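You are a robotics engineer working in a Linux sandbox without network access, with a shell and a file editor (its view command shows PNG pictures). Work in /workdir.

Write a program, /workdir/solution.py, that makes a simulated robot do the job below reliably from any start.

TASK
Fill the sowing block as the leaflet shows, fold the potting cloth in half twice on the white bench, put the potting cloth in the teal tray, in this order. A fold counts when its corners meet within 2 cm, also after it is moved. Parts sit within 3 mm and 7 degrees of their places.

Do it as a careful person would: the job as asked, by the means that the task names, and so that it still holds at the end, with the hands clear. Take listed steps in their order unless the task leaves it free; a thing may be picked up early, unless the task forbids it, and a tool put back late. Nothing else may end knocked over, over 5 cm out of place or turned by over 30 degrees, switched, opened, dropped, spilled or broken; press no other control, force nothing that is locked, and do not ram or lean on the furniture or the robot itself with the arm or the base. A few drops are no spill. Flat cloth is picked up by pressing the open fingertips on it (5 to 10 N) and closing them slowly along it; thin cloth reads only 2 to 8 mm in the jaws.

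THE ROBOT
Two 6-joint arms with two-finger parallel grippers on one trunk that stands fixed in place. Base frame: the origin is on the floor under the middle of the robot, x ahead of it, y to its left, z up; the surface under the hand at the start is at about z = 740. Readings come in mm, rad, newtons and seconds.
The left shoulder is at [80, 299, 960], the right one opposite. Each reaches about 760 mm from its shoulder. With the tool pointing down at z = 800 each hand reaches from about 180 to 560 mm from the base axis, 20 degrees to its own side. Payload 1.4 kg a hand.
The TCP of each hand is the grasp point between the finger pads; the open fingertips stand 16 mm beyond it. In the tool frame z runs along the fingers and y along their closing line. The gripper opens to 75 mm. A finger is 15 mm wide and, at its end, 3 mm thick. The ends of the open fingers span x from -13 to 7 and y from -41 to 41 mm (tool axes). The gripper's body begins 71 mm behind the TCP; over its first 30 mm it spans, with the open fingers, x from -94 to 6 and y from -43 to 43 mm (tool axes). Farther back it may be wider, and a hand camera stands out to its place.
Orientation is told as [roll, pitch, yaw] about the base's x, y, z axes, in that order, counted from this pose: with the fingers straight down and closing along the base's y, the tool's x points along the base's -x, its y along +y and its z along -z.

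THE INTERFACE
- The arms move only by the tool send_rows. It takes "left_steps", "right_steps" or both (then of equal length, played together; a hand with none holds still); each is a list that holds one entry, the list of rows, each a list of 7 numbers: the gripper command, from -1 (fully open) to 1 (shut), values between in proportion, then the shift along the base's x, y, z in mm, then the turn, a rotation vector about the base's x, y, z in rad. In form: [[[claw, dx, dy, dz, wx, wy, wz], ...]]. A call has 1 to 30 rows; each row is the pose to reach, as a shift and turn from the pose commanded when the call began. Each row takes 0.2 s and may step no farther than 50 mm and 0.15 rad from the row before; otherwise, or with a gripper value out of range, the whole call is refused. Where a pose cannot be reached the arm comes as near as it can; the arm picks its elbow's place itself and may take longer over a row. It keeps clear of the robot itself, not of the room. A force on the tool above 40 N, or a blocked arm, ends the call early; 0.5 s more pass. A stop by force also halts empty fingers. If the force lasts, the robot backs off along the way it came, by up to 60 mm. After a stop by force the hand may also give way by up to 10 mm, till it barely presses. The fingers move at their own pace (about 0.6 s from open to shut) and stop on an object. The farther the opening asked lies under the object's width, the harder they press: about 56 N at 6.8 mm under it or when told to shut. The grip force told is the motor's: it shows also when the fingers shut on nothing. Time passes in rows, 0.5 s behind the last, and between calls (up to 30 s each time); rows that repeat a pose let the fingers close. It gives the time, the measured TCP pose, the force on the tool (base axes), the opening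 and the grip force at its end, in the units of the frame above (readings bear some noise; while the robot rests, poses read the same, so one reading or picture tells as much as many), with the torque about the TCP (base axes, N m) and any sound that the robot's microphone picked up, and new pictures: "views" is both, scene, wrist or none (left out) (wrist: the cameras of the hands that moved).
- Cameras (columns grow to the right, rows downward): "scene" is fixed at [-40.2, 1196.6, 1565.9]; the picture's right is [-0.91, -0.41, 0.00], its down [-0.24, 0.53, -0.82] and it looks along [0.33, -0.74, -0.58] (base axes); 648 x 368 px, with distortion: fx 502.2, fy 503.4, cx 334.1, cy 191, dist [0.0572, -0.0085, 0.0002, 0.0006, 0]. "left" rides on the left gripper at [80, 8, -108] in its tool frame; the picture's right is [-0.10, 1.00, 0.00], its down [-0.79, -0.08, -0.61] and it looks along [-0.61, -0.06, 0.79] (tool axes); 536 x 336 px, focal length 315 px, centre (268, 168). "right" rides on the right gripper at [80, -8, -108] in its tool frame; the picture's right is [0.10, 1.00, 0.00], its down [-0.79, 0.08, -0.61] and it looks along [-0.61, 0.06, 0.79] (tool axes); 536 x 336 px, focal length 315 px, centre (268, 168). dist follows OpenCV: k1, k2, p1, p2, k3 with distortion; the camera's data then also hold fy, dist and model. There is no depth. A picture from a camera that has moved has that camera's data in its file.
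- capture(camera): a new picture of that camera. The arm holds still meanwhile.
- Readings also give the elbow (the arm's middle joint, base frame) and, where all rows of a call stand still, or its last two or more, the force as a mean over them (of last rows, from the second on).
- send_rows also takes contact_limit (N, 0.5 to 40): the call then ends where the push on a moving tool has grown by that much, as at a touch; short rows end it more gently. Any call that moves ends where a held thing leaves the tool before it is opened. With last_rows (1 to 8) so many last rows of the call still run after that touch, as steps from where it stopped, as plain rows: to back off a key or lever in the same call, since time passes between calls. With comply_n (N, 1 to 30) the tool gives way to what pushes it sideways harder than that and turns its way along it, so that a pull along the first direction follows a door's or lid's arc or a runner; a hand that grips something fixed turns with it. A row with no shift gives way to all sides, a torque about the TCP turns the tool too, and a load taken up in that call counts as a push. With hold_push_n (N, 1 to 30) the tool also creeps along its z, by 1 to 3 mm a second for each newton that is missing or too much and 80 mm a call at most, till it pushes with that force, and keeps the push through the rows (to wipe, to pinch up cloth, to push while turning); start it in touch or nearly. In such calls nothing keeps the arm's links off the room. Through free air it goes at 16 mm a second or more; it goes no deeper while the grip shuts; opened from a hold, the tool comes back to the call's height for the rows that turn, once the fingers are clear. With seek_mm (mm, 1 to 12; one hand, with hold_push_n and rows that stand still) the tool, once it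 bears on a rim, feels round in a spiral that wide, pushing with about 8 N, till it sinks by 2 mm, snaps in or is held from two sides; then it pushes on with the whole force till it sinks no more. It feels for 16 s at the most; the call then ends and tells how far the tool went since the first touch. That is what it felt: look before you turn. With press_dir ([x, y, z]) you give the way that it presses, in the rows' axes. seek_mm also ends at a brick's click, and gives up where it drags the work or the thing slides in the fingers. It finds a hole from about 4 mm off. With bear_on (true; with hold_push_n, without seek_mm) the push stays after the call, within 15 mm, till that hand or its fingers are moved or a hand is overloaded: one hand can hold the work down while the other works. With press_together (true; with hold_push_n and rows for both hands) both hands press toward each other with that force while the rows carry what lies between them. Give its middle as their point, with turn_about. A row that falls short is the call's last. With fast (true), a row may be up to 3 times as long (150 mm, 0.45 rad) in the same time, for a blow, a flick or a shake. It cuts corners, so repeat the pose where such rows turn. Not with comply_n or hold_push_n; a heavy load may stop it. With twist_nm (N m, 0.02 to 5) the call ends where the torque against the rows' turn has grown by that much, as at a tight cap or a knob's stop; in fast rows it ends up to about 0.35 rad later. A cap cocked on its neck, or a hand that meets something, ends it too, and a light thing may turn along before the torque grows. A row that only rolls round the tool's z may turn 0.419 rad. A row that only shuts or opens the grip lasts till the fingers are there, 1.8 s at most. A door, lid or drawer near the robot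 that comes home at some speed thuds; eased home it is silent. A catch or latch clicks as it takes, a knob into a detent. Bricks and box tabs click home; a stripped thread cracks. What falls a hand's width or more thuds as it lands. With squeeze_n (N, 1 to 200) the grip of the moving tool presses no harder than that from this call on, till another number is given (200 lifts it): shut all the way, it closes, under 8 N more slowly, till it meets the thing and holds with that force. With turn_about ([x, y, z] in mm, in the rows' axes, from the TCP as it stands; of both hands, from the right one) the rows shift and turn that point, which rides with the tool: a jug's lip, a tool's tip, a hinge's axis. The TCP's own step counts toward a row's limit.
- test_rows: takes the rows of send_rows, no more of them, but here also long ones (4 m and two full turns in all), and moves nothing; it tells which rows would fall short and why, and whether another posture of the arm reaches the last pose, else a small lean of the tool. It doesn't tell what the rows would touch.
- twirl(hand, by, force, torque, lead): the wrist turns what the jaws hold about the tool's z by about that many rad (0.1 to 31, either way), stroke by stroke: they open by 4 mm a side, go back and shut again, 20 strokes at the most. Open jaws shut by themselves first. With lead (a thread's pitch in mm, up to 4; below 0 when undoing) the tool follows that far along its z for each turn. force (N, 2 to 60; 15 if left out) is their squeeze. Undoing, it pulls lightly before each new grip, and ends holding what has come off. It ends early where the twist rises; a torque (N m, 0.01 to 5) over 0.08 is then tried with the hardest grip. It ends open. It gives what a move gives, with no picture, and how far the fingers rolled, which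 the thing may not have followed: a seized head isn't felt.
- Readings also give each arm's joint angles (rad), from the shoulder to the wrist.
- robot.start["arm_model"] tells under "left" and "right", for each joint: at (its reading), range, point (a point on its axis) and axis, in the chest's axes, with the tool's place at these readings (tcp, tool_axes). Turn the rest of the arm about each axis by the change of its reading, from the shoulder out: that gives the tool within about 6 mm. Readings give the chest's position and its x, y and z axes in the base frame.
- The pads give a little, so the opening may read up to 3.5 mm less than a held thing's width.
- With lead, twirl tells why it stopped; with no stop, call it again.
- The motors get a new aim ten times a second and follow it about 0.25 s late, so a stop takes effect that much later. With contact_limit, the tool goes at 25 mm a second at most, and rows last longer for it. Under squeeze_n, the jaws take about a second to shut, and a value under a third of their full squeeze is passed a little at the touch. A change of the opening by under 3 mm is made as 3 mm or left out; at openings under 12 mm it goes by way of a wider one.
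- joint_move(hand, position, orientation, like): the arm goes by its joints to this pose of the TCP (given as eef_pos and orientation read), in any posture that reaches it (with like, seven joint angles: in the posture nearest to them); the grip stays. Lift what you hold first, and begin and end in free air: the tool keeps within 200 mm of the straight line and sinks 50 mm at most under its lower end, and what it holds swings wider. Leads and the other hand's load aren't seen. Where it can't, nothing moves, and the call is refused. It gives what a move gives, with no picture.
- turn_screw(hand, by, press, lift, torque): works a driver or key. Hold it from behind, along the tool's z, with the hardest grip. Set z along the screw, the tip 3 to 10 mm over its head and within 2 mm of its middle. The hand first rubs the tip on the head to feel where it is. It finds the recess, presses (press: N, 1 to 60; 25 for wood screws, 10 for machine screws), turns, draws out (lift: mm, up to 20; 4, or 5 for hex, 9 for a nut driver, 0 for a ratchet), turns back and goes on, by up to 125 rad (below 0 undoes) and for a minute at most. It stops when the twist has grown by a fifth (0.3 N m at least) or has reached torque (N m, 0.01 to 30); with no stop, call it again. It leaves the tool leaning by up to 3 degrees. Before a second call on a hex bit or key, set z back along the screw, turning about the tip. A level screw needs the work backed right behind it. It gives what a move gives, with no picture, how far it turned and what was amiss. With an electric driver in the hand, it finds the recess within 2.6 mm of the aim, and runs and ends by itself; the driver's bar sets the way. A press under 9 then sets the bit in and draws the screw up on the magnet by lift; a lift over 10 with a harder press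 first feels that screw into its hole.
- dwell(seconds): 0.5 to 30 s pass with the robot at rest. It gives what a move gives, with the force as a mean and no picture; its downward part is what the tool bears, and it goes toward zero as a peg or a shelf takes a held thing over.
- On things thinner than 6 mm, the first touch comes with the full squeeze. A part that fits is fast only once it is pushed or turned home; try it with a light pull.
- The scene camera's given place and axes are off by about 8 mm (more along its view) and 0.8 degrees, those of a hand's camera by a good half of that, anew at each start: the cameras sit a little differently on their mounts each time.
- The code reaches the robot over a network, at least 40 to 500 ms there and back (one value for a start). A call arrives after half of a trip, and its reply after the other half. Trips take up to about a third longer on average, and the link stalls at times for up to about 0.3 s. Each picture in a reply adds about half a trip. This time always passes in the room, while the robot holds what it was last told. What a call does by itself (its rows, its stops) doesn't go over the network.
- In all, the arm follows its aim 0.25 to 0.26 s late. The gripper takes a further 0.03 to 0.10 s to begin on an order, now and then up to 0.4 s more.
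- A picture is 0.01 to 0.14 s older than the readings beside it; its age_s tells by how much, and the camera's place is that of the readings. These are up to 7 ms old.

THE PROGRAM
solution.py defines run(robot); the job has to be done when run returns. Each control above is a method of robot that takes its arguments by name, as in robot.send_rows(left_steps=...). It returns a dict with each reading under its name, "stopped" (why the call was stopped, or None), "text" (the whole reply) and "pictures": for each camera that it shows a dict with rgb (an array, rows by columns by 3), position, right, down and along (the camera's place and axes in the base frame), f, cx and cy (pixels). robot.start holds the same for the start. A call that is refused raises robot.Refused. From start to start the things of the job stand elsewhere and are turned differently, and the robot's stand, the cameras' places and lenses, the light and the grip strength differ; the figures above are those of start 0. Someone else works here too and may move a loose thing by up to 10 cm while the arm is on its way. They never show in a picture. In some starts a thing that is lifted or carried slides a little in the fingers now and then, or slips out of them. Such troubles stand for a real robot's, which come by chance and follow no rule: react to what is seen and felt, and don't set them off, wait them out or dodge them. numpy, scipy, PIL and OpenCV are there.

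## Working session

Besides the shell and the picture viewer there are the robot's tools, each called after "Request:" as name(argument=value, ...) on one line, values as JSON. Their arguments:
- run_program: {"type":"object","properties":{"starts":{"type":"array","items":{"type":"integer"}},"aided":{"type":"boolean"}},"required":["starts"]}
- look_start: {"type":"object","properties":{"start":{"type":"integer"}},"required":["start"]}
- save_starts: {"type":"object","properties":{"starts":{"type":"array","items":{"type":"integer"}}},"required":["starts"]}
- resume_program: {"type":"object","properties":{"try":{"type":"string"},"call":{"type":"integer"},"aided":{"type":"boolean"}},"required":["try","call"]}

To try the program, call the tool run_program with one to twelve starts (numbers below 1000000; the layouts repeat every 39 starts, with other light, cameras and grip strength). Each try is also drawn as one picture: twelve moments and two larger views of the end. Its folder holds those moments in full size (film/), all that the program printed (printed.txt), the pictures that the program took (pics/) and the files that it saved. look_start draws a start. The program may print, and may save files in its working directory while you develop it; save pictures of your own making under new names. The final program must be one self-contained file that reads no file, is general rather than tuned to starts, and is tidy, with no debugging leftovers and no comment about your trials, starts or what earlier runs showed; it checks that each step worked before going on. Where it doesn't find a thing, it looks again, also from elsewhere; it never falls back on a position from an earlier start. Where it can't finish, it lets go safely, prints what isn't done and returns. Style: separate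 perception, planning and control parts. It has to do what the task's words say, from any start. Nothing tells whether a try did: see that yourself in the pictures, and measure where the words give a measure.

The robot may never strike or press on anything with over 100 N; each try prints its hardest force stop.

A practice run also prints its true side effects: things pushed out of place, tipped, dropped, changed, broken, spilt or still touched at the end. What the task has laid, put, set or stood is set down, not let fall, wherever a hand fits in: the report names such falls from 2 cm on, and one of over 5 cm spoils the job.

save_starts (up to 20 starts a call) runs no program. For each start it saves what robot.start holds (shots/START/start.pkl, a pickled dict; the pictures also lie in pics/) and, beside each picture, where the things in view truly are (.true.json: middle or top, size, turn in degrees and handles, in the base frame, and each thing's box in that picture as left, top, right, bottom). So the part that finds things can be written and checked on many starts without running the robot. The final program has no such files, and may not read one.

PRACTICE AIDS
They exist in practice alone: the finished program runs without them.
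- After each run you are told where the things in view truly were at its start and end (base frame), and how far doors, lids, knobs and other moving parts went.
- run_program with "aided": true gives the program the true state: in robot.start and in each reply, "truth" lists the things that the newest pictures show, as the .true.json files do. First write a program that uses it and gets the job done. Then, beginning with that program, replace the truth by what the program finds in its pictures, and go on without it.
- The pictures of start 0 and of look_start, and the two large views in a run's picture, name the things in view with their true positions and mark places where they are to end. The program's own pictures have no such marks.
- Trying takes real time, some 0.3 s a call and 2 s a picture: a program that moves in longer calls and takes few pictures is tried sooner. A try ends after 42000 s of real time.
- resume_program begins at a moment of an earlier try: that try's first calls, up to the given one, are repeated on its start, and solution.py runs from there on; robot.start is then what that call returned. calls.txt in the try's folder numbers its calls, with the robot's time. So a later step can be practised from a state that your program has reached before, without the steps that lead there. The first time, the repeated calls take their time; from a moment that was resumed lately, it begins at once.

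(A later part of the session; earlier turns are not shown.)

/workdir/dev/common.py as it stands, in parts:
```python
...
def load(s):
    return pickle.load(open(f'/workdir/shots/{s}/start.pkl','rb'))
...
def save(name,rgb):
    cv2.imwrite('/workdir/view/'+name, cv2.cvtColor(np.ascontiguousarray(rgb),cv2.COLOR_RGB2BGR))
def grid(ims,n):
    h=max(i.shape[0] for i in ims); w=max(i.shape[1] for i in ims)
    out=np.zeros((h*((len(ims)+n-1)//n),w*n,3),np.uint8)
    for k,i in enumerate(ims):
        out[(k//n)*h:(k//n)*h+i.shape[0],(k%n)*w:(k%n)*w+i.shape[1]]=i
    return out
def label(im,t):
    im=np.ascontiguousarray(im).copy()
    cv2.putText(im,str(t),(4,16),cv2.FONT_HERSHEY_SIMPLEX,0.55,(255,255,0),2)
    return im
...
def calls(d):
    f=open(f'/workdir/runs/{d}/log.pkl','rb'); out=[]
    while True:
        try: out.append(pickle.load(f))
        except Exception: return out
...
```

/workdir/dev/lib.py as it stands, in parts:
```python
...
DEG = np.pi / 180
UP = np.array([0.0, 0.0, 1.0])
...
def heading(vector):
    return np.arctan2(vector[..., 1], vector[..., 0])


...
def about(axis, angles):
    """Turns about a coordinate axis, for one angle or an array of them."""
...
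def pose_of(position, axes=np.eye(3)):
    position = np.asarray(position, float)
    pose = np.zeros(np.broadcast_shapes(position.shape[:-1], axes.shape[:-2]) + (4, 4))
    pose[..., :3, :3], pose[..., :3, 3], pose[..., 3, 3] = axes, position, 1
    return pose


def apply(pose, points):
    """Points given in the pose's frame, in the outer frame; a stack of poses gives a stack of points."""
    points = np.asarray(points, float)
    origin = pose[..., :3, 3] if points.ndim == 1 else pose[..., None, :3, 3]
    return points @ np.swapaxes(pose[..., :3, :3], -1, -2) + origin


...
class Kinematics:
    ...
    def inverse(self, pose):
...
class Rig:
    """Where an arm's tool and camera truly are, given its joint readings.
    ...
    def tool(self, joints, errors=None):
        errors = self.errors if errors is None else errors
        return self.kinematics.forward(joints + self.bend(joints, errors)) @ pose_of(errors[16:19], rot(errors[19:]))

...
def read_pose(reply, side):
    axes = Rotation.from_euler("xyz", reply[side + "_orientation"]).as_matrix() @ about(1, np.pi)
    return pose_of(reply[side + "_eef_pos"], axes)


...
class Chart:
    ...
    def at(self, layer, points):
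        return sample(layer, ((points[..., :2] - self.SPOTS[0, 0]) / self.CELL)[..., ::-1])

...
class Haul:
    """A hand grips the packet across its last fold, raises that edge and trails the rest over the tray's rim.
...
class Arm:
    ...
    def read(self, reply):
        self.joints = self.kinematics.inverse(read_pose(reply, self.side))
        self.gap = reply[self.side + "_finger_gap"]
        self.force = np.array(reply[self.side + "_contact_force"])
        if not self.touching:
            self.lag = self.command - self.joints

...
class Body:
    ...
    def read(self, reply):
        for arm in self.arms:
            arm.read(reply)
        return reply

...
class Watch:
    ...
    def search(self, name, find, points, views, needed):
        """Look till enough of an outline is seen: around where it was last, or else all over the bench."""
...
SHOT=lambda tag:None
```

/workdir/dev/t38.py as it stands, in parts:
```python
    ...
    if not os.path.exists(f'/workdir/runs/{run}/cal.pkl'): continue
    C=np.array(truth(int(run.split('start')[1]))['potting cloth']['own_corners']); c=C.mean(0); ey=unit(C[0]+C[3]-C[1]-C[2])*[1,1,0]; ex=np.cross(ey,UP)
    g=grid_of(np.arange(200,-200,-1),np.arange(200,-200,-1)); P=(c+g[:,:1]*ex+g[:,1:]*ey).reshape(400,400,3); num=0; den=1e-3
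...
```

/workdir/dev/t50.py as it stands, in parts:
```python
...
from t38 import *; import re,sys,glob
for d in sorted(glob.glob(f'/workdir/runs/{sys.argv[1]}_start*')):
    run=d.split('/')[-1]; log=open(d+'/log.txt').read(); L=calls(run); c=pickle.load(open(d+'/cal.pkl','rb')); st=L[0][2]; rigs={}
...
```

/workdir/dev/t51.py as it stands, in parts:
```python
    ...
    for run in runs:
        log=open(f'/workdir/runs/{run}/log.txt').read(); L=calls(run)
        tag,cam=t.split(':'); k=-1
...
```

View /workdir/view/s6.png

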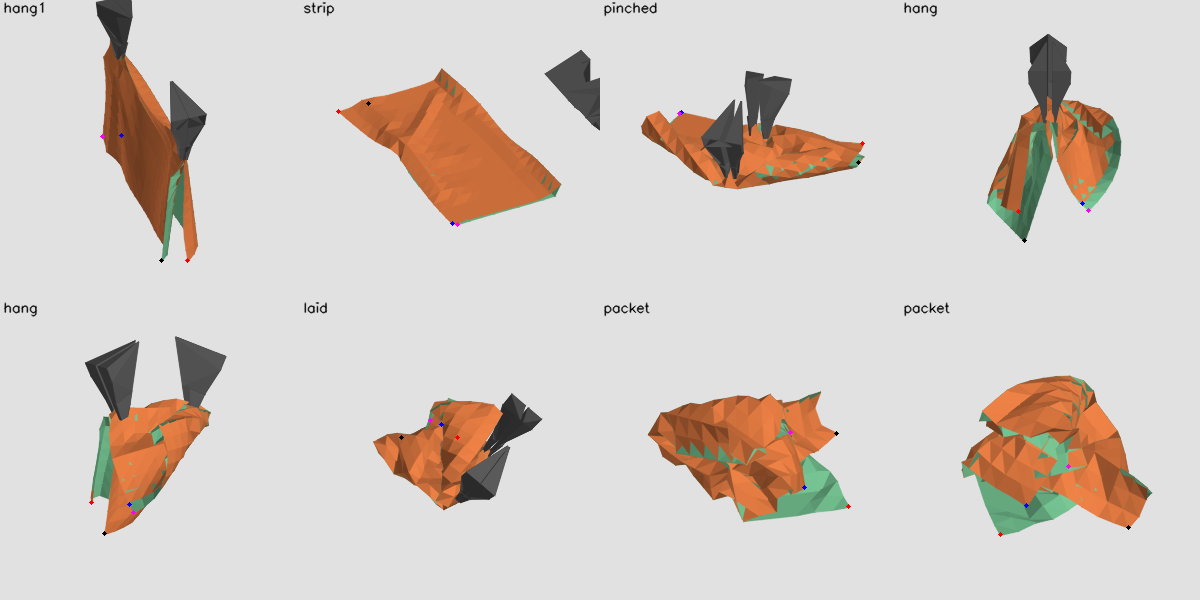

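```bash
cd /workdir && cat dev/mkcal.py | head -20; cat dev/build.sh; cat dev/devhead.py | cut -c1-220 | head -70; cat > dev/x6.py <<'E'
V={16:dict(i=(8,17)),55:dict(i=(12,17)),94:dict(i=(16,17)),133:dict(i=(8,17),lean=52),172:dict(i=(12,17),lean=52),211:dict(i=(16,17),lean=52),250:dict(i=(12,17),gaps=(60,48)),
 11:dict(i=(12,17),lean=52),13:dict(i=(8,17),gaps=(60,48),lean=52),12:dict(i=(12,17),gaps=(40,48)),6:dict(i=(55,17),lean=52),4:dict(i=(20,17),gaps=(60,48),lean=52)}
def vary(F,v):
    F.OPTIONS={1:dict(shifts=(-3,-3)),2:dict(insets=v.pop('i'),**v)}; Haul.LEAN=30*DEG; Haul.GAP=55
E
```

```text
"""collect calibrations of earlier runs into dev/cals.py (dev builds only)"""
import glob,pickle,os,numpy as np
out={}
for p in sorted(glob.glob('/workdir/runs/*/cal.pkl')):
    c=pickle.load(open(p,'rb'))
    if len(c['rigs']['left'][0])!=22 or '_start' not in p: continue
    st=pickle.load(open(os.path.dirname(p)+'/log.pkl','rb'))[2]
    if st['time_s']>0: continue
    key=tuple(round(v) for v in st['left_eef_pos']+st['right_eef_pos'])
    out[key]=(int(os.path.dirname(p).split('start')[1]),c['block'].round(4).tolist(),{s:(e.round(6).tolist(),m.round(6).tolist()) for s,(e,m) in c['rigs'].items()})
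open('/workdir/dev/cals.py','w').write('CALS='+repr(out)+'''
def begin(robot):
    robot=Recorder(robot); W=Workplace(robot); st=robot.start; here=np.array(st['left_eef_pos']+st['right_eef_pos'])
    c=[v for k,v in CALS.items() if np.abs(here-k).max()<2]
    if c:
        W.number,B,rigs=c[0]; W.block=np.array(B)
        for a in W.body.arms:
            a.rig.errors,m=map(np.array,rigs[a.side]); a.rig.mount=pose_of(m[:3,3],rot(rotvec(m[:3,:3])))
        W.views=[]
    else: W.views=W.survey(); W.number=None
#!/bin/bash
# build.sh [experiment.py] : dev build with recorder;  build.sh final : tidy build
cd /workdir
if [ "$1" = final ]; then cat src/*.py | grep -v '# DEV$' > solution.py; else
cat src/*.py dev/devhead.py > dev/lib.py
if [ -n "$1" ]; then (cd dev; cat lib.py cals.py "$@") > solution.py; else cat dev/lib.py dev/devrun.py > solution.py; fi; fi
python3 -m py_compile solution.py
import pickle, time, traceback
_TXT=open('log.txt','w'); _CLOCK=[0,0]; LIMIT=[1300]
def say(*a): print(f'[{_CLOCK[0]} {_CLOCK[1]:.0f}s]',*a,file=_TXT,flush=True)
np.set_printoptions(precision=2,suppress=True,linewidth=200)
class Recorder:
    def __init__(s,robot):
        s.robot=robot; s.start=robot.start; s.Refused=robot.Refused; s.f=open('log.pkl','wb'); pickle.dump(('start',{},robot.start),s.f); s.T={}; s.note(robot.start)
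    def note(s,r):
        for t in r.get('truth',[]): s.T.setdefault(t['name'],{}).update(t)
    def __getattr__(s,n):
        def call(**k):
            r=getattr(s.robot,n)(**k); pickle.dump((n,k,r),s.f); s.f.flush(); _CLOCK[0]+=1; _CLOCK[1]=r.get('time_s',_CLOCK[1]); s.note(r); s.last=r
            if _CLOCK[1]>LIMIT[0]: LIMIT[0]=1e9; raise TimeoutError('dev limit')
            if r.get('stopped') or (n=='send_rows' and 'out of reach' in r['text']): say('STOP',r['stopped'] or [l[:5]+l[l.find('(row'):] for l in r['text'].split(chr(10)) if 'out of reach' in l])
            return r
        return call
def mark(view,tag,outline=None,pose=None,usable=None,pts=()):
    im=(view.edges**2-8).clip(0,255)
    if usable is not None: im[usable<.5]=im[usable<.5]*[1,.75,1]+[20,0,20]
    im=im.clip(0,255).astype(np.uint8)
    if outline is not None: pts=apply(pose,outline(apply(np.linalg.inv(pose),view.camera[:3,3]))[0])
    for u in (view.project(np.array(pts))+.5 if len(pts) else ()):
        if 0<=u[0]<im.shape[1] and 0<=u[1]<im.shape[0]: im[int(u[1]),int(u[0])]=(0,255,255)
    cv2.imwrite(f'm{_CLOCK[0]:04d}_{tag}.jpg',np.ascontiguousarray(im[::-1,::-1,::-1]),[1,92])
SHOT=lambda tag:None
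```

```bash
cd /workdir && python dev/mkcal.py >/dev/null; dev/build.sh cw.py x6.py && cd dev && timeout 500 python fake.py 11 2>&1 | tail -8 | cut -c1-200
```

```text
11 [ 582. -432.  -78.] slide 1 0.7 [451.49  10.26 -91.57  37.81  91.21 156.16   5.25  26.17] |slide 1 0.1 [ 519.97 -196.82  106.27  -28.04  -17.05   12.15    7.93    6.86] |haul -1 [28.12 41.45 38.64 
```

Request:
run_program(starts=[16,55,94,133,172,211,250,11,13,12,6,4], aided=true)

```text
start 16: the program ran to its end; ended at 477 s after 282 calls; force stops 0; side effects: none; picture: runs/043_start16/film.png
truly, at the start (base frame, mm): sowing block middle [499.0, 247.0, 754.0], turned -96.0 degrees; red seed tube middle [197.0, 170.0, 769.0], turned -68.0 degrees; yellow seed tube middle [308.0, 392.0, 769.0], turned 50.0 degrees; blue seed tube middle [356.0, 390.0, 769.0], turned -172.0 degrees; green seed tube middle [210.0, 452.0, 769.0], turned -107.0 degrees; purple seed tube middle [184.0, 294.0, 769.0], turned -54.0 degrees; soil tamper middle [307.0, 143.0, 775.0], turned 129.0 degrees; dust blower middle [359.0, 301.0, 782.0], turned -43.0 degrees; leaf brush middle [221.0, 356.0, 781.0], turned 102.0 degrees; dropper bottle middle [277.0, 293.0, 780.0], turned -9.0 degrees; seedling dibber middle [312.0, 219.0, 784.0], turned -116.0 degrees; potting cloth middle [379.0, -95.0, 741.0], its own corners [[187.0, 54.0, 742.0], [221.0, -268.0, 741.0], [562.0, -238.0, 741.0], [528.0, 84.0, 741.0]], 100% lying open; white bench top [498.0, -50.0, 740.0], turned -90.0 degrees; teal tray top [497.0, -458.0, 744.0], turned -101.0 degrees
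truly, at the end (base frame, mm): sowing block middle [499.0, 247.0, 754.0], turned -96.0 degrees; red seed tube middle [197.0, 170.0, 769.0], turned -68.0 degrees; yellow seed tube middle [308.0, 392.0, 769.0], turned 50.0 degrees; blue seed tube middle [356.0, 390.0, 769.0], turned -172.0 degrees; green seed tube middle [210.0, 452.0, 769.0], turned -107.0 degrees; purple seed tube middle [184.0, 294.0, 769.0], turned -54.0 degrees; soil tamper middle [307.0, 143.0, 775.0], turned 129.0 degrees; dust blower middle [359.0, 301.0, 782.0], turned -43.0 degrees; leaf brush middle [221.0, 356.0, 781.0], turned 102.0 degrees; dropper bottle middle [277.0, 293.0, 780.0], turned -9.0 degrees; seedling dibber middle [312.0, 219.0, 784.0], turned -116.0 degrees; potting cloth middle [500.0, -475.0, 749.0], its own corners [[608.0, -419.0, 745.0], [588.0, -430.0, 750.0], [587.0, -405.0, 748.0], [592.0, -407.0, 746.0]], 27% lying open; white bench top [498.0, -50.0, 740.0], turned -90.0 degrees; teal tray top [497.0, -458.0, 744.0], turned -101.0 degrees; teal tray middle [497.0, -458.0, 752.0], turned -101.0 degrees; potted olive haworthia middle [763.0, -485.0, 787.0], turned -88.0 degrees

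start 55: the program ran to its end; ended at 373 s after 221 calls; force stops 0; side effects: none; picture: runs/043_start55/film.png
truly, at the start (base frame, mm): sowing block middle [499.0, 247.0, 754.0], turned -96.0 degrees; red seed tube middle [197.0, 170.0, 769.0], turned -68.0 degrees; yellow seed tube middle [308.0, 392.0, 769.0], turned 50.0 degrees; blue seed tube middle [356.0, 390.0, 769.0], turned -172.0 degrees; green seed tube middle [210.0, 452.0, 769.0], turned -107.0 degrees; purple seed tube middle [184.0, 294.0, 769.0], turned -54.0 degrees; soil tamper middle [307.0, 143.0, 775.0], turned 129.0 degrees; dust blower middle [359.0, 301.0, 782.0], turned -43.0 degrees; leaf brush middle [221.0, 356.0, 781.0], turned 102.0 degrees; dropper bottle middle [277.0, 293.0, 780.0], turned -9.0 degrees; seedling dibber middle [312.0, 219.0, 784.0], turned -116.0 degrees; potting cloth middle [379.0, -95.0, 741.0], its own corners [[187.0, 54.0, 742.0], [221.0, -268.0, 741.0], [562.0, -238.0, 741.0], [528.0, 84.0, 741.0]], 100% lying open; white bench top [498.0, -50.0, 740.0], turned -90.0 degrees; sowing leaflet middle [720.0, 210.0, 873.0], turned -87.0 degrees
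truly, at the end (base frame, mm): sowing block middle [499.0, 247.0, 754.0], turned -96.0 degrees; yellow seed tube middle [308.0, 392.0, 769.0], turned 50.0 degrees; blue seed tube middle [356.0, 390.0, 769.0], turned -172.0 degrees; green seed tube middle [210.0, 452.0, 769.0], turned -107.0 degrees; purple seed tube middle [184.0, 294.0, 769.0], turned -54.0 degrees; soil tamper middle [307.0, 143.0, 775.0], turned 129.0 degrees; dust blower middle [359.0, 301.0, 782.0], turned -43.0 degrees; leaf brush middle [221.0, 356.0, 781.0], turned 102.0 degrees; dropper bottle middle [277.0, 293.0, 780.0], turned -9.0 degrees; seedling dibber middle [312.0, 219.0, 784.0], turned -116.0 degrees; potting cloth middle [504.0, -461.0, 748.0], its own corners [[608.0, -417.0, 745.0], [605.0, -417.0, 749.0], [607.0, -399.0, 745.0], [594.0, -414.0, 747.0]], 29% lying open; white bench top [498.0, -50.0, 740.0], turned -90.0 degrees; teal tray top [497.0, -458.0, 744.0], turned -101.0 degrees; teal tray middle [497.0, -458.0, 752.0], turned -101.0 degrees; potted olive haworthia middle [763.0, -485.0, 787.0], turned -88.0 degrees; potted sparse haworthia middle [778.0, -580.0, 782.0], turned -81.0 degrees

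start 94: the program ran to its end; ended at 365 s after 220 calls; force stops 0; side effects: none; picture: runs/043_start94/film.png
truly, at the start (base frame, mm): sowing block middle [499.0, 247.0, 754.0], turned -96.0 degrees; red seed tube middle [197.0, 170.0, 769.0], turned -68.0 degrees; yellow seed tube middle [308.0, 392.0, 769.0], turned 50.0 degrees; blue seed tube middle [356.0, 390.0, 769.0], turned -172.0 degrees; green seed tube middle [210.0, 452.0, 769.0], turned -107.0 degrees; purple seed tube middle [184.0, 294.0, 769.0], turned -54.0 degrees; soil tamper middle [307.0, 143.0, 775.0], turned 129.0 degrees; dust blower middle [359.0, 301.0, 782.0], turned -43.0 degrees; leaf brush middle [221.0, 356.0, 781.0], turned 102.0 degrees; dropper bottle middle [277.0, 293.0, 780.0], turned -9.0 degrees; seedling dibber middle [312.0, 219.0, 784.0], turned -116.0 degrees; potting cloth middle [379.0, -95.0, 741.0], its own corners [[187.0, 54.0, 742.0], [221.0, -268.0, 741.0], [562.0, -238.0, 741.0], [528.0, 84.0, 741.0]], 100% lying open; white bench top [498.0, -50.0, 740.0], turned -90.0 degrees
truly, at the end (base frame, mm): sowing block middle [499.0, 247.0, 754.0], turned -96.0 degrees; red seed tube middle [197.0, 170.0, 769.0], turned -68.0 degrees; yellow seed tube middle [308.0, 392.0, 769.0], turned 50.0 degrees; blue seed tube middle [356.0, 390.0, 769.0], turned -172.0 degrees; green seed tube middle [210.0, 452.0, 769.0], turned -107.0 degrees; purple seed tube middle [184.0, 294.0, 769.0], turned -54.0 degrees; soil tamper middle [307.0, 143.0, 775.0], turned 129.0 degrees; dust blower middle [359.0, 301.0, 782.0], turned -43.0 degrees; leaf brush middle [221.0, 356.0, 781.0], turned 102.0 degrees; dropper bottle middle [277.0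, 293.0, 780.0], turned -9.0 degrees; seedling dibber middle [312.0, 219.0, 784.0], turned -116.0 degrees; potting cloth middle [502.0, -466.0, 748.0], its own corners [[599.0, -406.0, 745.0], [601.0, -420.0, 749.0], [604.0, -406.0, 746.0], [586.0, -400.0, 747.0]], 28% lying open; white bench top [498.0, -50.0, 740.0], turned -90.0 degrees; teal tray top [497.0, -458.0, 744.0], turned -101.0 degrees; teal tray middle [497.0, -458.0, 752.0], turned -101.0 degrees; potted olive haworthia middle [763.0, -485.0, 787.0], turned -88.0 degrees

start 133: the program ran to its end; ended at 450 s after 228 calls; force stops 0; side effects: none; picture: runs/043_start133/film.png
truly, at the start (base frame, mm): sowing block middle [499.0, 247.0, 754.0], turned -96.0 degrees; red seed tube middle [197.0, 170.0, 769.0], turned -68.0 degrees; yellow seed tube middle [308.0, 392.0, 769.0], turned 50.0 degrees; blue seed tube middle [356.0, 390.0, 769.0], turned -172.0 degrees; green seed tube middle [210.0, 452.0, 769.0], turned -107.0 degrees; purple seed tube middle [184.0, 294.0, 769.0], turned -54.0 degrees; soil tamper middle [307.0, 143.0, 775.0], turned 129.0 degrees; dust blower middle [359.0, 301.0, 782.0], turned -43.0 degrees; leaf brush middle [221.0, 356.0, 781.0], turned 102.0 degrees; dropper bottle middle [277.0, 293.0, 780.0], turned -9.0 degrees; seedling dibber middle [312.0, 219.0, 784.0], turned -116.0 degrees; potting cloth middle [379.0, -95.0, 741.0], its own corners [[187.0, 54.0, 742.0], [221.0, -268.0, 741.0], [562.0, -238.0, 741.0], [528.0, 84.0, 741.0]], 100% lying open; white bench top [498.0, -50.0, 740.0], turned -90.0 degrees; teal tray top [497.0, -458.0, 744.0], turned -101.0 degrees
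truly, at the end (base frame, mm): sowing block middle [499.0, 247.0, 754.0], turned -96.0 degrees; yellow seed tube middle [308.0, 392.0, 769.0], turned 50.0 degrees; blue seed tube middle [356.0, 390.0, 769.0], turned -172.0 degrees; green seed tube middle [210.0, 452.0, 769.0], turned -107.0 degrees; purple seed tube middle [184.0, 294.0, 769.0], turned -54.0 degrees; soil tamper middle [307.0, 143.0, 775.0], turned 129.0 degrees; dust blower middle [359.0, 301.0, 782.0], turned -43.0 degrees; leaf brush middle [221.0, 356.0, 781.0], turned 102.0 degrees; dropper bottle middle [277.0, 293.0, 780.0], turned -9.0 degrees; seedling dibber middle [312.0, 219.0, 784.0], turned -116.0 degrees; potting cloth middle [492.0, -462.0, 748.0], its own corners [[595.0, -398.0, 745.0], [568.0, -399.0, 750.0], [569.0, -383.0, 747.0], [578.0, -386.0, 745.0]], 28% lying open; teal tray top [497.0, -458.0, 744.0], turned -101.0 degrees; teal tray middle [497.0, -458.0, 752.0], turned -101.0 degrees; potted olive haworthia middle [763.0, -485.0, 787.0], turned -88.0 degrees

start 172: the program ran to its end; ended at 532 s after 279 calls; force stops 0; side effects: none; picture: runs/043_start172/film.png
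truly, at the start (base frame, mm): sowing block middle [499.0, 247.0, 754.0], turned -96.0 degrees; red seed tube middle [197.0, 170.0, 769.0], turned -68.0 degrees; yellow seed tube middle [308.0, 392.0, 769.0], turned 50.0 degrees; blue seed tube middle [356.0, 390.0, 769.0], turned -172.0 degrees; green seed tube middle [210.0, 452.0, 769.0], turned -107.0 degrees; purple seed tube middle [184.0, 294.0, 769.0], turned -54.0 degrees; soil tamper middle [307.0, 143.0, 775.0], turned 129.0 degrees; dust blower middle [359.0, 301.0, 782.0], turned -43.0 degrees; leaf brush middle [221.0, 356.0, 781.0], turned 102.0 degrees; dropper bottle middle [277.0, 293.0, 780.0], turned -9.0 degrees; seedling dibber middle [312.0, 219.0, 784.0], turned -116.0 degrees; potting cloth middle [379.0, -95.0, 741.0], its own corners [[187.0, 54.0, 742.0], [221.0, -268.0, 741.0], [562.0, -238.0, 741.0], [528.0, 84.0, 741.0]], 100% lying open; white bench top [498.0, -50.0, 740.0], turned -90.0 degrees; sowing leaflet middle [720.0, 210.0, 873.0], turned -87.0 degrees
truly, at the end (base frame, mm): sowing block middle [499.0, 247.0, 754.0], turned -96.0 degrees; red seed tube middle [197.0, 170.0, 769.0], turned -68.0 degrees; yellow seed tube middle [308.0, 392.0, 769.0], turned 50.0 degrees; blue seed tube middle [356.0, 390.0, 769.0], turned -172.0 degrees; green seed tube middle [210.0, 452.0, 769.0], turned -107.0 degrees; purple seed tube middle [184.0, 294.0, 769.0], turned -54.0 degrees; soil tamper middle [307.0, 143.0, 775.0], turned 129.0 degrees; dust blower middle [359.0, 301.0, 782.0], turned -43.0 degrees; leaf brush middle [221.0, 356.0, 781.0], turned 102.0 degrees; dropper bottle middle [277.0, 293.0, 780.0], turned -9.0 degrees; seedling dibber middle [312.0, 219.0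, 784.0], turned -116.0 degrees; potting cloth middle [499.0, -467.0, 748.0], its own corners [[610.0, -413.0, 745.0], [582.0, -408.0, 751.0], [581.0, -396.0, 747.0], [590.0, -399.0, 745.0]], 28% lying open; white bench top [498.0, -50.0, 740.0], turned -90.0 degrees; teal tray top [497.0, -458.0, 744.0], turned -101.0 degrees; teal tray middle [497.0, -458.0, 752.0], turned -101.0 degrees; potted olive haworthia middle [763.0, -485.0, 787.0], turned -88.0 degrees

start 211: the program ran to its end; ended at 431 s after 265 calls; force stops 0; side effects: none; picture: runs/043_start211/film.png
truly, at the start (base frame, mm): sowing block middle [499.0, 247.0, 754.0], turned -96.0 degrees; red seed tube middle [197.0, 170.0, 769.0], turned -68.0 degrees; yellow seed tube middle [308.0, 392.0, 769.0], turned 50.0 degrees; blue seed tube middle [356.0, 390.0, 769.0], turned -172.0 degrees; green seed tube middle [210.0, 452.0, 769.0], turned -107.0 degrees; purple seed tube middle [184.0, 294.0, 769.0], turned -54.0 degrees; soil tamper middle [307.0, 143.0, 775.0], turned 129.0 degrees; dust blower middle [359.0, 301.0, 782.0], turned -43.0 degrees; leaf brush middle [221.0, 356.0, 781.0], turned 102.0 degrees; dropper bottle middle [277.0, 293.0, 780.0], turned -9.0 degrees; seedling dibber middle [312.0, 219.0, 784.0], turned -116.0 degrees; potting cloth middle [379.0, -95.0, 741.0], its own corners [[187.0, 54.0, 742.0], [221.0, -268.0, 741.0], [562.0, -238.0, 741.0], [528.0, 84.0, 741.0]], 100% lying open; white bench top [498.0, -50.0, 740.0], turned -90.0 degrees
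truly, at the end (base frame, mm): sowing block middle [499.0, 247.0, 754.0], turned -96.0 degrees; yellow seed tube middle [308.0, 392.0, 769.0], turned 50.0 degrees; blue seed tube middle [356.0, 390.0, 769.0], turned -172.0 degrees; green seed tube middle [210.0, 452.0, 769.0], turned -107.0 degrees; purple seed tube middle [184.0, 294.0, 769.0], turned -54.0 degrees; dust blower middle [359.0, 301.0, 782.0], turned -43.0 degrees; leaf brush middle [221.0, 356.0, 781.0], turned 102.0 degrees; dropper bottle middle [277.0, 293.0, 780.0], turned -9.0 degrees; seedling dibber middle [312.0, 219.0, 784.0], turned -116.0 degrees; potting cloth middle [495.0, -461.0, 748.0], its own corners [[597.0, -404.0, 745.0], [585.0, -401.0, 751.0], [585.0, -392.0, 750.0], [577.0, -390.0, 745.0]], 28% lying open; white bench top [498.0, -50.0, 740.0], turned -90.0 degrees; teal tray top [497.0, -458.0, 744.0], turned -101.0 degrees; teal tray middle [497.0, -458.0, 752.0], turned -101.0 degrees; potted olive haworthia middle [763.0, -485.0, 787.0], turned -88.0 degrees; potted blunt-leaved haworthia middle [778.0, -390.0, 778.0], turned -95.0 degrees; potted sparse haworthia middle [778.0, -580.0, 782.0], turned -81.0 degrees

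start 250: the program ran to its end; ended at 405 s after 241 calls; force stops 0; side effects: none; picture: runs/043_start250/film.png
truly, at the start (base frame, mm): sowing block middle [499.0, 247.0, 754.0], turned -96.0 degrees; red seed tube middle [197.0, 170.0, 769.0], turned -68.0 degrees; yellow seed tube middle [308.0, 392.0, 769.0], turned 50.0 degrees; blue seed tube middle [356.0, 390.0, 769.0], turned -172.0 degrees; green seed tube middle [210.0, 452.0, 769.0], turned -107.0 degrees; purple seed tube middle [184.0, 294.0, 769.0], turned -54.0 degrees; soil tamper middle [307.0, 143.0, 775.0], turned 129.0 degrees; dust blower middle [359.0, 301.0, 782.0], turned -43.0 degrees; leaf brush middle [221.0, 356.0, 781.0], turned 102.0 degrees; dropper bottle middle [277.0, 293.0, 780.0], turned -9.0 degrees; seedling dibber middle [312.0, 219.0, 784.0], turned -116.0 degrees; potting cloth middle [379.0, -95.0, 741.0], its own corners [[187.0, 54.0, 742.0], [221.0, -268.0, 741.0], [562.0, -238.0, 741.0], [528.0, 84.0, 741.0]], 100% lying open; white bench top [498.0, -50.0, 740.0], turned -90.0 degrees; sowing leaflet middle [720.0, 210.0, 873.0], turned -87.0 degrees
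truly, at the end (base frame, mm): sowing block middle [499.0, 247.0, 754.0], turned -96.0 degrees; red seed tube middle [197.0, 170.0, 769.0], turned -68.0 degrees; yellow seed tube middle [308.0, 392.0, 769.0], turned 50.0 degrees; blue seed tube middle [356.0, 390.0, 769.0], turned -172.0 degrees; green seed tube middle [210.0, 452.0, 769.0], turned -107.0 degrees; purple seed tube middle [184.0, 294.0, 769.0], turned -54.0 degrees; soil tamper middle [307.0, 143.0, 775.0], turned 129.0 degrees; dust blower middle [359.0, 301.0, 782.0], turned -43.0 degrees; leaf brush middle [221.0, 356.0, 781.0], turned 102.0 degrees; dropper bottle middle [277.0, 293.0, 780.0], turned -9.0 degrees; seedling dibber middle [312.0, 219.0, 784.0], turned -116.0 degrees; potting cloth middle [501.0, -462.0, 749.0], its own corners [[598.0, -405.0, 745.0], [600.0, -406.0, 750.0], [595.0, -390.0, 745.0], [587.0, -410.0, 747.0]], 28% lying open; teal tray top [497.0, -458.0, 744.0], turned -101.0 degrees; teal tray middle [497.0, -458.0, 752.0], turned -101.0 degrees; potted olive haworthia middle [763.0, -485.0, 787.0], turned -88.0 degrees; potted sparse haworthia middle [778.0, -580.0, 782.0], turned -81.0 degrees

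start 11: the program ran to its end; ended at 483 s after 242 calls; force stops 0; side effects: none; picture: runs/043_start11/film.png
truly, at the start (base frame, mm): sowing block middle [598.0, 337.0, 754.0], turned -72.0 degrees; red seed tube middle [437.0, 446.0, 769.0], turned 99.0 degrees; yellow seed tube middle [401.0, 359.0, 769.0], turned -3.0 degrees; blue seed tube middle [552.0, 142.0, 769.0], turned 13.0 degrees; green seed tube middle [464.0, 218.0, 769.0], turned -7.0 degrees; purple seed tube middle [344.0, 147.0, 769.0], turned 26.0 degrees; soil tamper middle [332.0, 318.0, 775.0], turned -93.0 degrees; dust blower middle [287.0, 375.0, 782.0], turned 103.0 degrees; leaf brush middle [390.0, 304.0, 781.0], turned -36.0 degrees; dropper bottle middle [473.0, 120.0, 780.0], turned 164.0 degrees; seedling dibber middle [300.0, 211.0, 784.0], turned 17.0 degrees; potting cloth middle [457.0, -96.0, 741.0], its own corners [[272.0, 62.0, 742.0], [291.0, -261.0, 741.0], [634.0, -247.0, 741.0], [614.0, 76.0, 741.0]], 100% lying open; white bench top [598.0, -50.0, 740.0], turned -90.0 degrees; teal tray top [582.0, -432.0, 744.0], turned -78.0 degrees
truly, at the end (base frame, mm): sowing block middle [598.0, 337.0, 754.0], turned -72.0 degrees; red seed tube middle [437.0, 446.0, 769.0], turned 99.0 degrees; yellow seed tube middle [401.0, 359.0, 769.0], turned -3.0 degrees; blue seed tube middle [552.0, 142.0, 769.0], turned 13.0 degrees; leaf brush middle [390.0, 304.0, 781.0], turned -36.0 degrees; dropper bottle middle [473.0, 120.0, 780.0], turned 164.0 degrees; seedling dibber middle [300.0, 211.0, 784.0], turned 17.0 degrees; potting cloth middle [587.0, -436.0, 749.0], its own corners [[664.0, -351.0, 745.0], [648.0, -353.0, 749.0], [654.0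, -347.0, 747.0], [654.0, -346.0, 745.0]], 27% lying open; white bench top [598.0, -50.0, 740.0], turned -90.0 degrees; teal tray top [582.0, -432.0, 744.0], turned -78.0 degrees; teal tray middle [582.0, -432.0, 752.0], turned -78.0 degrees; potted blunt-leaved haworthia middle [878.0, -390.0, 778.0], turned -95.0 degrees; potted olive haworthia middle [863.0, -485.0, 787.0], turned -88.0 degrees; black point tile middle [301.0, 856.0, 766.0], turned -90.0 degrees; potted sparse haworthia middle [878.0, -580.0, 782.0], turned -81.0 degrees

start 13: the program ran to its end; ended at 506 s after 246 calls; force stops 0; side effects: none; picture: runs/043_start13/film.png
truly, at the start (base frame, mm): sowing block middle [623.0, 280.0, 754.0], turned -88.0 degrees; red seed tube middle [672.0, 474.0, 769.0], turned 107.0 degrees; yellow seed tube middle [474.0, 239.0, 769.0], turned 177.0 degrees; blue seed tube middle [526.0, 207.0, 769.0], turned 41.0 degrees; green seed tube middle [496.0, 316.0, 769.0], turned -158.0 degrees; purple seed tube middle [453.0, 480.0, 769.0], turned 36.0 degrees; soil tamper middle [341.0, 192.0, 775.0], turned -159.0 degrees; dust blower middle [434.0, 379.0, 782.0], turned -24.0 degrees; leaf brush middle [400.0, 163.0, 781.0], turned -118.0 degrees; dropper bottle middle [465.0, 160.0, 780.0], turned 138.0 degrees; seedling dibber middle [386.0, 468.0, 784.0], turned -163.0 degrees; potting cloth middle [562.0, -51.0, 741.0], its own corners [[371.0, 99.0, 742.0], [403.0, -223.0, 741.0], [744.0, -195.0, 741.0], [712.0, 127.0, 741.0]], 100% lying open; white bench top [648.0, 0.0, 740.0], turned -90.0 degrees; teal tray top [611.0, -352.0, 744.0], turned -95.0 degrees
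truly, at the end (base frame, mm): sowing block middle [623.0, 280.0, 754.0], turned -88.0 degrees; red seed tube middle [672.0, 474.0, 769.0], turned 107.0 degrees; yellow seed tube middle [474.0, 239.0, 769.0], turned 177.0 degrees; blue seed tube middle [526.0, 207.0, 769.0], turned 41.0 degrees; green seed tube middle [496.0, 316.0, 769.0], turned -158.0 degrees; purple seed tube middle [453.0, 480.0, 769.0], turned 36.0 degrees; soil tamper middle [341.0, 192.0, 775.0], turned -159.0 degrees; dust blower middle [434.0, 379.0, 782.0], turned -24.0 degrees; leaf brush middle [400.0, 163.0, 781.0], turned -118.0 degrees; dropper bottle middle [465.0, 160.0, 780.0], turned 138.0 degrees; seedling dibber middle [386.0, 468.0, 784.0], turned -163.0 degrees; potting cloth middle [617.0, -356.0, 748.0], its own corners [[711.0, -293.0, 745.0], [709.0, -294.0, 749.0], [707.0, -277.0, 745.0], [702.0, -301.0, 747.0]], 28% lying open; white bench top [648.0, 0.0, 740.0], turned -90.0 degrees; teal tray top [611.0, -352.0, 744.0], turned -95.0 degrees; teal tray middle [611.0, -352.0, 752.0], turned -95.0 degrees

start 12: the program ran to its end; ended at 437 s after 268 calls; force stops 0; side effects: none; picture: runs/043_start12/film.png
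truly, at the start (base frame, mm): sowing block middle [676.0, 299.0, 754.0], turned -73.0 degrees; red seed tube middle [481.0, 439.0, 769.0], turned 110.0 degrees; yellow seed tube middle [379.0, 232.0, 769.0], turned 161.0 degrees; blue seed tube middle [474.0, 162.0, 769.0], turned 109.0 degrees; green seed tube middle [332.0, 110.0, 769.0], turned 102.0 degrees; purple seed tube middle [336.0, 291.0, 769.0], turned 71.0 degrees; soil tamper middle [529.0, 166.0, 775.0], turned 84.0 degrees; dust blower middle [478.0, 251.0, 782.0], turned -126.0 degrees; leaf brush middle [537.0, 346.0, 781.0], turned -121.0 degrees; dropper bottle middle [431.0, 111.0, 780.0], turned -172.0 degrees; seedling dibber middle [367.0, 346.0, 784.0], turned 129.0 degrees; potting cloth middle [532.0, -103.0, 741.0], its own corners [[341.0, 47.0, 742.0], [373.0, -275.0, 741.0], [714.0, -247.0, 741.0], [682.0, 75.0, 741.0]], 100% lying open; white bench top [648.0, -50.0, 740.0], turned -90.0 degrees; teal tray top [624.0, -404.0, 744.0], turned -89.0 degrees
truly, at the end (base frame, mm): sowing block middle [676.0, 299.0, 754.0], turned -73.0 degrees; red seed tube middle [481.0, 439.0, 769.0], turned 110.0 degrees; blue seed tube middle [474.0, 162.0, 769.0], turned 109.0 degrees; purple seed tube middle [336.0, 291.0, 769.0], turned 71.0 degrees; soil tamper middle [529.0, 166.0, 775.0], turned 84.0 degrees; dust blower middle [478.0, 251.0, 782.0], turned -126.0 degrees; leaf brush middle [537.0, 346.0, 781.0], turned -121.0 degrees; seedling dibber middle [367.0, 346.0, 784.0], turned 129.0 degrees; potting cloth middle [635.0, -413.0, 748.0], its own corners [[727.0, -337.0, 745.0], [723.0, -355.0, 749.0], [711.0, -332.0, 748.0], [712.0, -332.0, 746.0]], 27% lying open; white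 bench top [648.0, -50.0, 740.0], turned -90.0 degrees; teal tray top [624.0, -404.0, 744.0], turned -89.0 degrees; teal tray middle [624.0, -404.0, 752.0], turned -89.0 degrees; black point tile middle [351.0, 856.0, 766.0], turned -90.0 degrees

start 6: the program ran to its end; ended at 386 s after 226 calls; force stops 0; side effects: none; picture: runs/043_start6/film.png
truly, at the start (base frame, mm): sowing block middle [507.0, 291.0, 754.0], turned 82.0 degrees; red seed tube middle [374.0, 280.0, 769.0], turned -150.0 degrees; yellow seed tube middle [202.0, 419.0, 769.0], turned -90.0 degrees; blue seed tube middle [238.0, 252.0, 769.0], turned 122.0 degrees; green seed tube middle [447.0, 540.0, 769.0], turned 35.0 degrees; purple seed tube middle [292.0, 488.0, 769.0], turned -60.0 degrees; soil tamper middle [458.0, 467.0, 775.0], turned 24.0 degrees; dust blower middle [205.0, 484.0, 782.0], turned 3.0 degrees; leaf brush middle [390.0, 346.0, 781.0], turned -120.0 degrees; dropper bottle middle [319.0, 289.0, 780.0], turned 119.0 degrees; seedling dibber middle [331.0, 183.0, 784.0], turned -120.0 degrees; potting cloth middle [368.0, -44.0, 741.0], its own corners [[191.0, 123.0, 742.0], [193.0, -200.0, 741.0], [536.0, -204.0, 741.0], [534.0, 119.0, 741.0]], 100% lying open; white bench top [498.0, 0.0, 740.0], turned -90.0 degrees; teal tray top [467.0, -382.0, 744.0], turned -116.0 degrees
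truly, at the end (base frame, mm): sowing block middle [507.0, 291.0, 754.0], turned 82.0 degrees; red seed tube middle [374.0, 280.0, 769.0], turned -150.0 degrees; yellow seed tube middle [202.0, 419.0, 769.0], turned -90.0 degrees; blue seed tube middle [238.0, 252.0, 769.0], turned 122.0 degrees; green seed tube middle [447.0, 540.0, 769.0], turned 35.0 degrees; purple seed tube middle [292.0, 488.0, 769.0], turned -60.0 degrees; soil tamper middle [458.0, 467.0, 775.0], turned 24.0 degrees; dust blower middle [205.0, 484.0, 782.0], turned 3.0 degrees; leaf brush middle [390.0, 346.0, 781.0], turned -120.0 degrees; dropper bottle middle [319.0, 289.0, 780.0], turned 119.0 degrees; seedling dibber middle [331.0, 183.0, 784.0], turned -120.0 degrees; potting cloth middle [457.0, -394.0, 750.0], its own corners [[562.0, -350.0, 745.0], [559.0, -354.0, 749.0], [564.0, -351.0, 746.0], [545.0, -342.0, 746.0]], 27% lying open; teal tray top [467.0, -382.0, 744.0], turned -116.0 degrees; teal tray middle [467.0, -382.0, 752.0], turned -116.0 degrees; potted olive haworthia middle [763.0, -435.0, 787.0], turned -88.0 degrees; potted blunt-leaved haworthia middle [778.0, -340.0, 778.0], turned -95.0 degrees

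start 4: the program ran to its end; ended at 404 s after 243 calls; force stops 0; side effects: none; picture: runs/043_start4/film.png
truly, at the start (base frame, mm): sowing block middle [640.0, 317.0, 754.0], turned 103.0 degrees; red seed tube middle [322.0, 334.0, 769.0], turned -155.0 degrees; yellow seed tube middle [511.0, 337.0, 769.0], turned -98.0 degrees; blue seed tube middle [417.0, 260.0, 769.0], turned -171.0 degrees; green seed tube middle [488.0, 155.0, 769.0], turned 128.0 degrees; purple seed tube middle [367.0, 372.0, 769.0], turned -169.0 degrees; soil tamper middle [490.0, 445.0, 775.0], turned -178.0 degrees; dust blower middle [432.0, 391.0, 782.0], turned -17.0 degrees; leaf brush middle [383.0, 324.0, 781.0], turned 15.0 degrees; dropper bottle middle [510.0, 256.0, 780.0], turned -64.0 degrees; seedling dibber middle [381.0, 465.0, 784.0], turned -51.0 degrees; potting cloth middle [552.0, -37.0, 741.0], its own corners [[358.0, 109.0, 742.0], [396.0, -212.0, 741.0], [737.0, -177.0, 741.0], [699.0, 144.0, 741.0]], 100% lying open; white bench top [648.0, 0.0, 740.0], turned -90.0 degrees; teal tray top [618.0, -393.0, 744.0], turned -75.0 degrees
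truly, at the end (base frame, mm): sowing block middle [640.0, 317.0, 754.0], turned 103.0 degrees; red seed tube middle [322.0, 334.0, 769.0], turned -155.0 degrees; yellow seed tube middle [511.0, 337.0, 769.0], turned -98.0 degrees; blue seed tube middle [417.0, 260.0, 769.0], turned -171.0 degrees; green seed tube middle [488.0, 155.0, 769.0], turned 128.0 degrees; purple seed tube middle [367.0, 372.0, 769.0], turned -169.0 degrees; soil tamper middle [490.0, 445.0, 775.0], turned -178.0 degrees; dust blower middle [432.0, 391.0, 782.0], turned -17.0 degrees; leaf brush middle [383.0, 324.0, 781.0], turned 15.0 degrees; dropper bottle middle [510.0, 256.0, 780.0], turned -64.0 degrees; seedling dibber middle [381.0, 465.0, 784.0], turned -51.0 degrees; potting cloth middle [626.0, -392.0, 750.0], its own corners [[699.0, -294.0, 745.0], [685.0, -313.0, 751.0], [678.0, -298.0, 748.0], [686.0, -297.0, 747.0]], 26% lying open; white bench top [648.0, 0.0, 740.0], turned -90.0 degrees; teal tray top [618.0, -393.0, 744.0], turned -75.0 degrees; teal tray middle [618.0, -393.0, 752.0], turned -75.0 degrees; potted blunt-leaved haworthia middle [928.0, -340.0, 778.0], turned -95.0 degrees
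```

```bash
cd /workdir/dev && cat > t52.py <<'E'
"""t52.py RUN: per start, c0-c3 / c1-c2 / c2-c3 (x along the trailing cloth, y toward the tubes) at each stage"""
from t38 import *; import re,sys,glob
I=lambda D:'%3d,%3d %3d,%3d %3d,%3d'%tuple(np.round(np.r_[D[0]-D[3],D[1]-D[2],D[2]-D[3]]))
for d in sorted(glob.glob(f'/workdir/runs/{sys.argv[1]}_start*')):
    run=d.split('/')[-1]; log=open(d+'/log.txt').read(); L=calls(run); c=pickle.load(open(d+'/cal.pkl','rb')); st=L[0][2]; rigs={}
    for s in('left','right'): rigs[s]=Rig(st,s); rigs[s].errors,rigs[s].mount=c['rigs'][s]
    sh=list(re.finditer(r'SHOT (\S+) (\d+) (.*) top (\d+) g (.*)',log)); ks=[i for i,m in enumerate(sh) if m.group(1)=='hang']
    print(run[9:],re.sub("[' ]",'',re.search(r'RESULT (\{.*)',log).group(1)),end=' ')
    if len(ks)<2: print('no fold 2'); continue
    k=ks[-1]; out=[]; F=None; print('gaps',sh[k].group(5),'lean',re.findall(r'plan .*, (-?\d+, -?\d+)\]',log)[-1])
    for i in (k,k+1):
        n=int(sh[i].group(2)); r=L[n-1][2]; C=np.array([t for t in L[n][2].get('truth',r['truth']) if t['name']=='potting cloth'][0]['own_corners'])
        a,b=(apply(rigs[s].tool(rigs[s].kinematics.inverse(read_pose(r,s))),[0,0,16]) for s in('left','right')); F=pose_of(b*[1,1,0]+740*UP,about(2,heading(a-b)-np.pi/2))
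        D=apply(np.linalg.inv(F),C)
        if i==k: D[:,0]=-D[:,2]
        out.append(I(D[:,:2]))
    res=[(m.group(1),m.group(2),np.array([eval(p) for p in m.group(3).split()])) for m in re.finditer(r'RESULT P (\S+) (\d+) at.*\| (.*)',log)]
    for tag,sp,D in [r for j,r in enumerate(res) if j==0 or r[0]=='tray']: out.append(I(D)+' ='+sp)
    print('    '+' |'.join(out))
E
python t52.py 043
```

```text
11 {i:(12,17),lean:52} gaps 1.8 3.4 lean 46, 49
      0, -3  -6,  3   1,  4 | -7, -8  -4,  1   2, -5 | -7, -7  -4,  0   2, -4 =11 | -6, -9  -5,  7  -1,  0 =17
12 {i:(12,17),gaps:(40,48)} gaps 3.2 4.5 lean 36, 35
     -1,-11 -24,-15   3,  3 | -6,-15 -21,-12   0, -3 | -2,-16 -17,-16   2, -2 =24 | -4,-15 -22,-13   0,  1 =26
13 {i:(8,17),gaps:(60,48),lean:52} gaps 3.9 3.2 lean 47, 50
     11, -7  -6,  2  16, -2 |-21, -9  -7, -2  24,  0 |-22,-10  -7,  0  22, -3 =45 |  9, -8 -17, -4  25, -2 =25
133 {i:(8,17),lean:52} gaps 2.8 2.8 lean 51, 49
     -5,-12 -17,-10   0,  7 | -9,-16 -10, -6   1,  3 | -8,-16  -9, -5   2,  3 =22 |-11,-17 -16,  1   3,  9 =30
16 {i:(8,17)} gaps 2.7 2.4 lean 36, 33
     -7,-15 -13,-10   0,  6 |-12,-19 -10, -5   4,  3 |-12,-19  -9, -4   5,  2 =28 | -9,-19 -24, -6   0,  5 =25
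172 {i:(12,17),lean:52} gaps 1.9 2.7 lean 50, 44
     -4,-14  -5, -9  -1,  9 | -8,-22  -4, -8  -1,  6 | -8,-21  -3, -8  -1,  6 =28 |-10,-22 -11, -3   1,  9 =34
211 {i:(16,17),lean:52} gaps 2.0 2.7 lean 51, 45
     -7,-15 -15, -1   0, -7 |  1,-35  -9, -3  19,-24 |  1,-35  -8, -4  18,-23 =35 |-11,-22  -9, -2  -1, -8 =24
250 {i:(12,17),gaps:(60,48)} gaps 6.9 3.0 lean 36, 33
     12, -4  -1, -7  12,  0 |  6,-10   0, -6  18, -2 |  6,-10   1, -6  18, -3 =21 |  7,-10 -15, -7  21, -5 =22
4 {i:(20,17),gaps:(60,48),lean:52} gaps 2.6 2.6 lean 46, 52
     -6,-15 -11,  5   3,  8 | -8,-16 -11,  1   4,  6 | -8,-16 -10,  2   3,  6 =25 |  0,-14 -16, -4   0,  8 =24
55 {i:(12,17)} gaps 3.0 2.8 lean 37, 32
      8,-14  -2,  7  10,-14 |  0,-13  -1,  3  17, -6 | -1,-13  -1,  3  16, -7 =19 |  1,-14 -18, -2  18, -9 =20
6 {i:(55,17),lean:52} gaps 2.4 2.7 lean 46, 51
     -3,-20  -6,  3  -4,-25 | -1,-18   0,  3   1,-28 | -1,-19  -2,  1   3,-27 =27 | -2,-18  -4,  4  -2,-21 =21
94 {i:(16,17)} gaps 3.2 2.6 lean 36, 34
     -6,-14  -9, 12   3,-16 |-11,-17  -7,  7   7,-14 |-11,-16  -7,  7   7,-15 =20 | -3,-14 -14,  0  -2,-19 =25
```

```bash
cd /workdir/dev && cat > t53.py <<'E'
"""t53.py runs tag:cam... : wide crops of wrist pictures at SHOT tags; cam L/R = last picture of that camera before the shot"""
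from common import *; import re,sys
ims=[]; tags=sys.argv[2:]; runs=sys.argv[1].split(','); runs=[r if '_' in r else runs[0].split('_')[0]+'_start'+r for r in runs]
for run in runs:
    log=open(f'/workdir/runs/{run}/log.txt').read(); L=calls(run)
    for t in tags:
        tag,cam=t.split(':'); k=-1
        if tag[-1].isdigit(): tag,k=tag[:-1],int(tag[-1])-1
        m=[m for m in re.finditer(r'SHOT (\S+) (\d+) (.*) top',log) if m.group(1)==tag][k]; n=int(m.group(2)); side='left' if cam in'lL' else 'right'
        p=L[n+(1 if cam=='l' else 2)][2]['pictures'][side] if cam in'lr' else [x[2]['pictures'][side] for x in L[:n] if side in x[2].get('pictures',{})][-1]
        im=p['rgb'][::-1,::-1][126:].astype(float); im=(im*170/np.percentile(im,80)).clip(0,255).astype(np.uint8)
        ims.append(label(im.copy(),run.split('start')[1]+' '+t))
save('a.png',grid(ims,len(tags) if len(tags)>1 else 3))
E
python t53.py 043_start11,12,133,55,172 pinched2:L pinched2:l hang2:l
```

```text
(no output)
```

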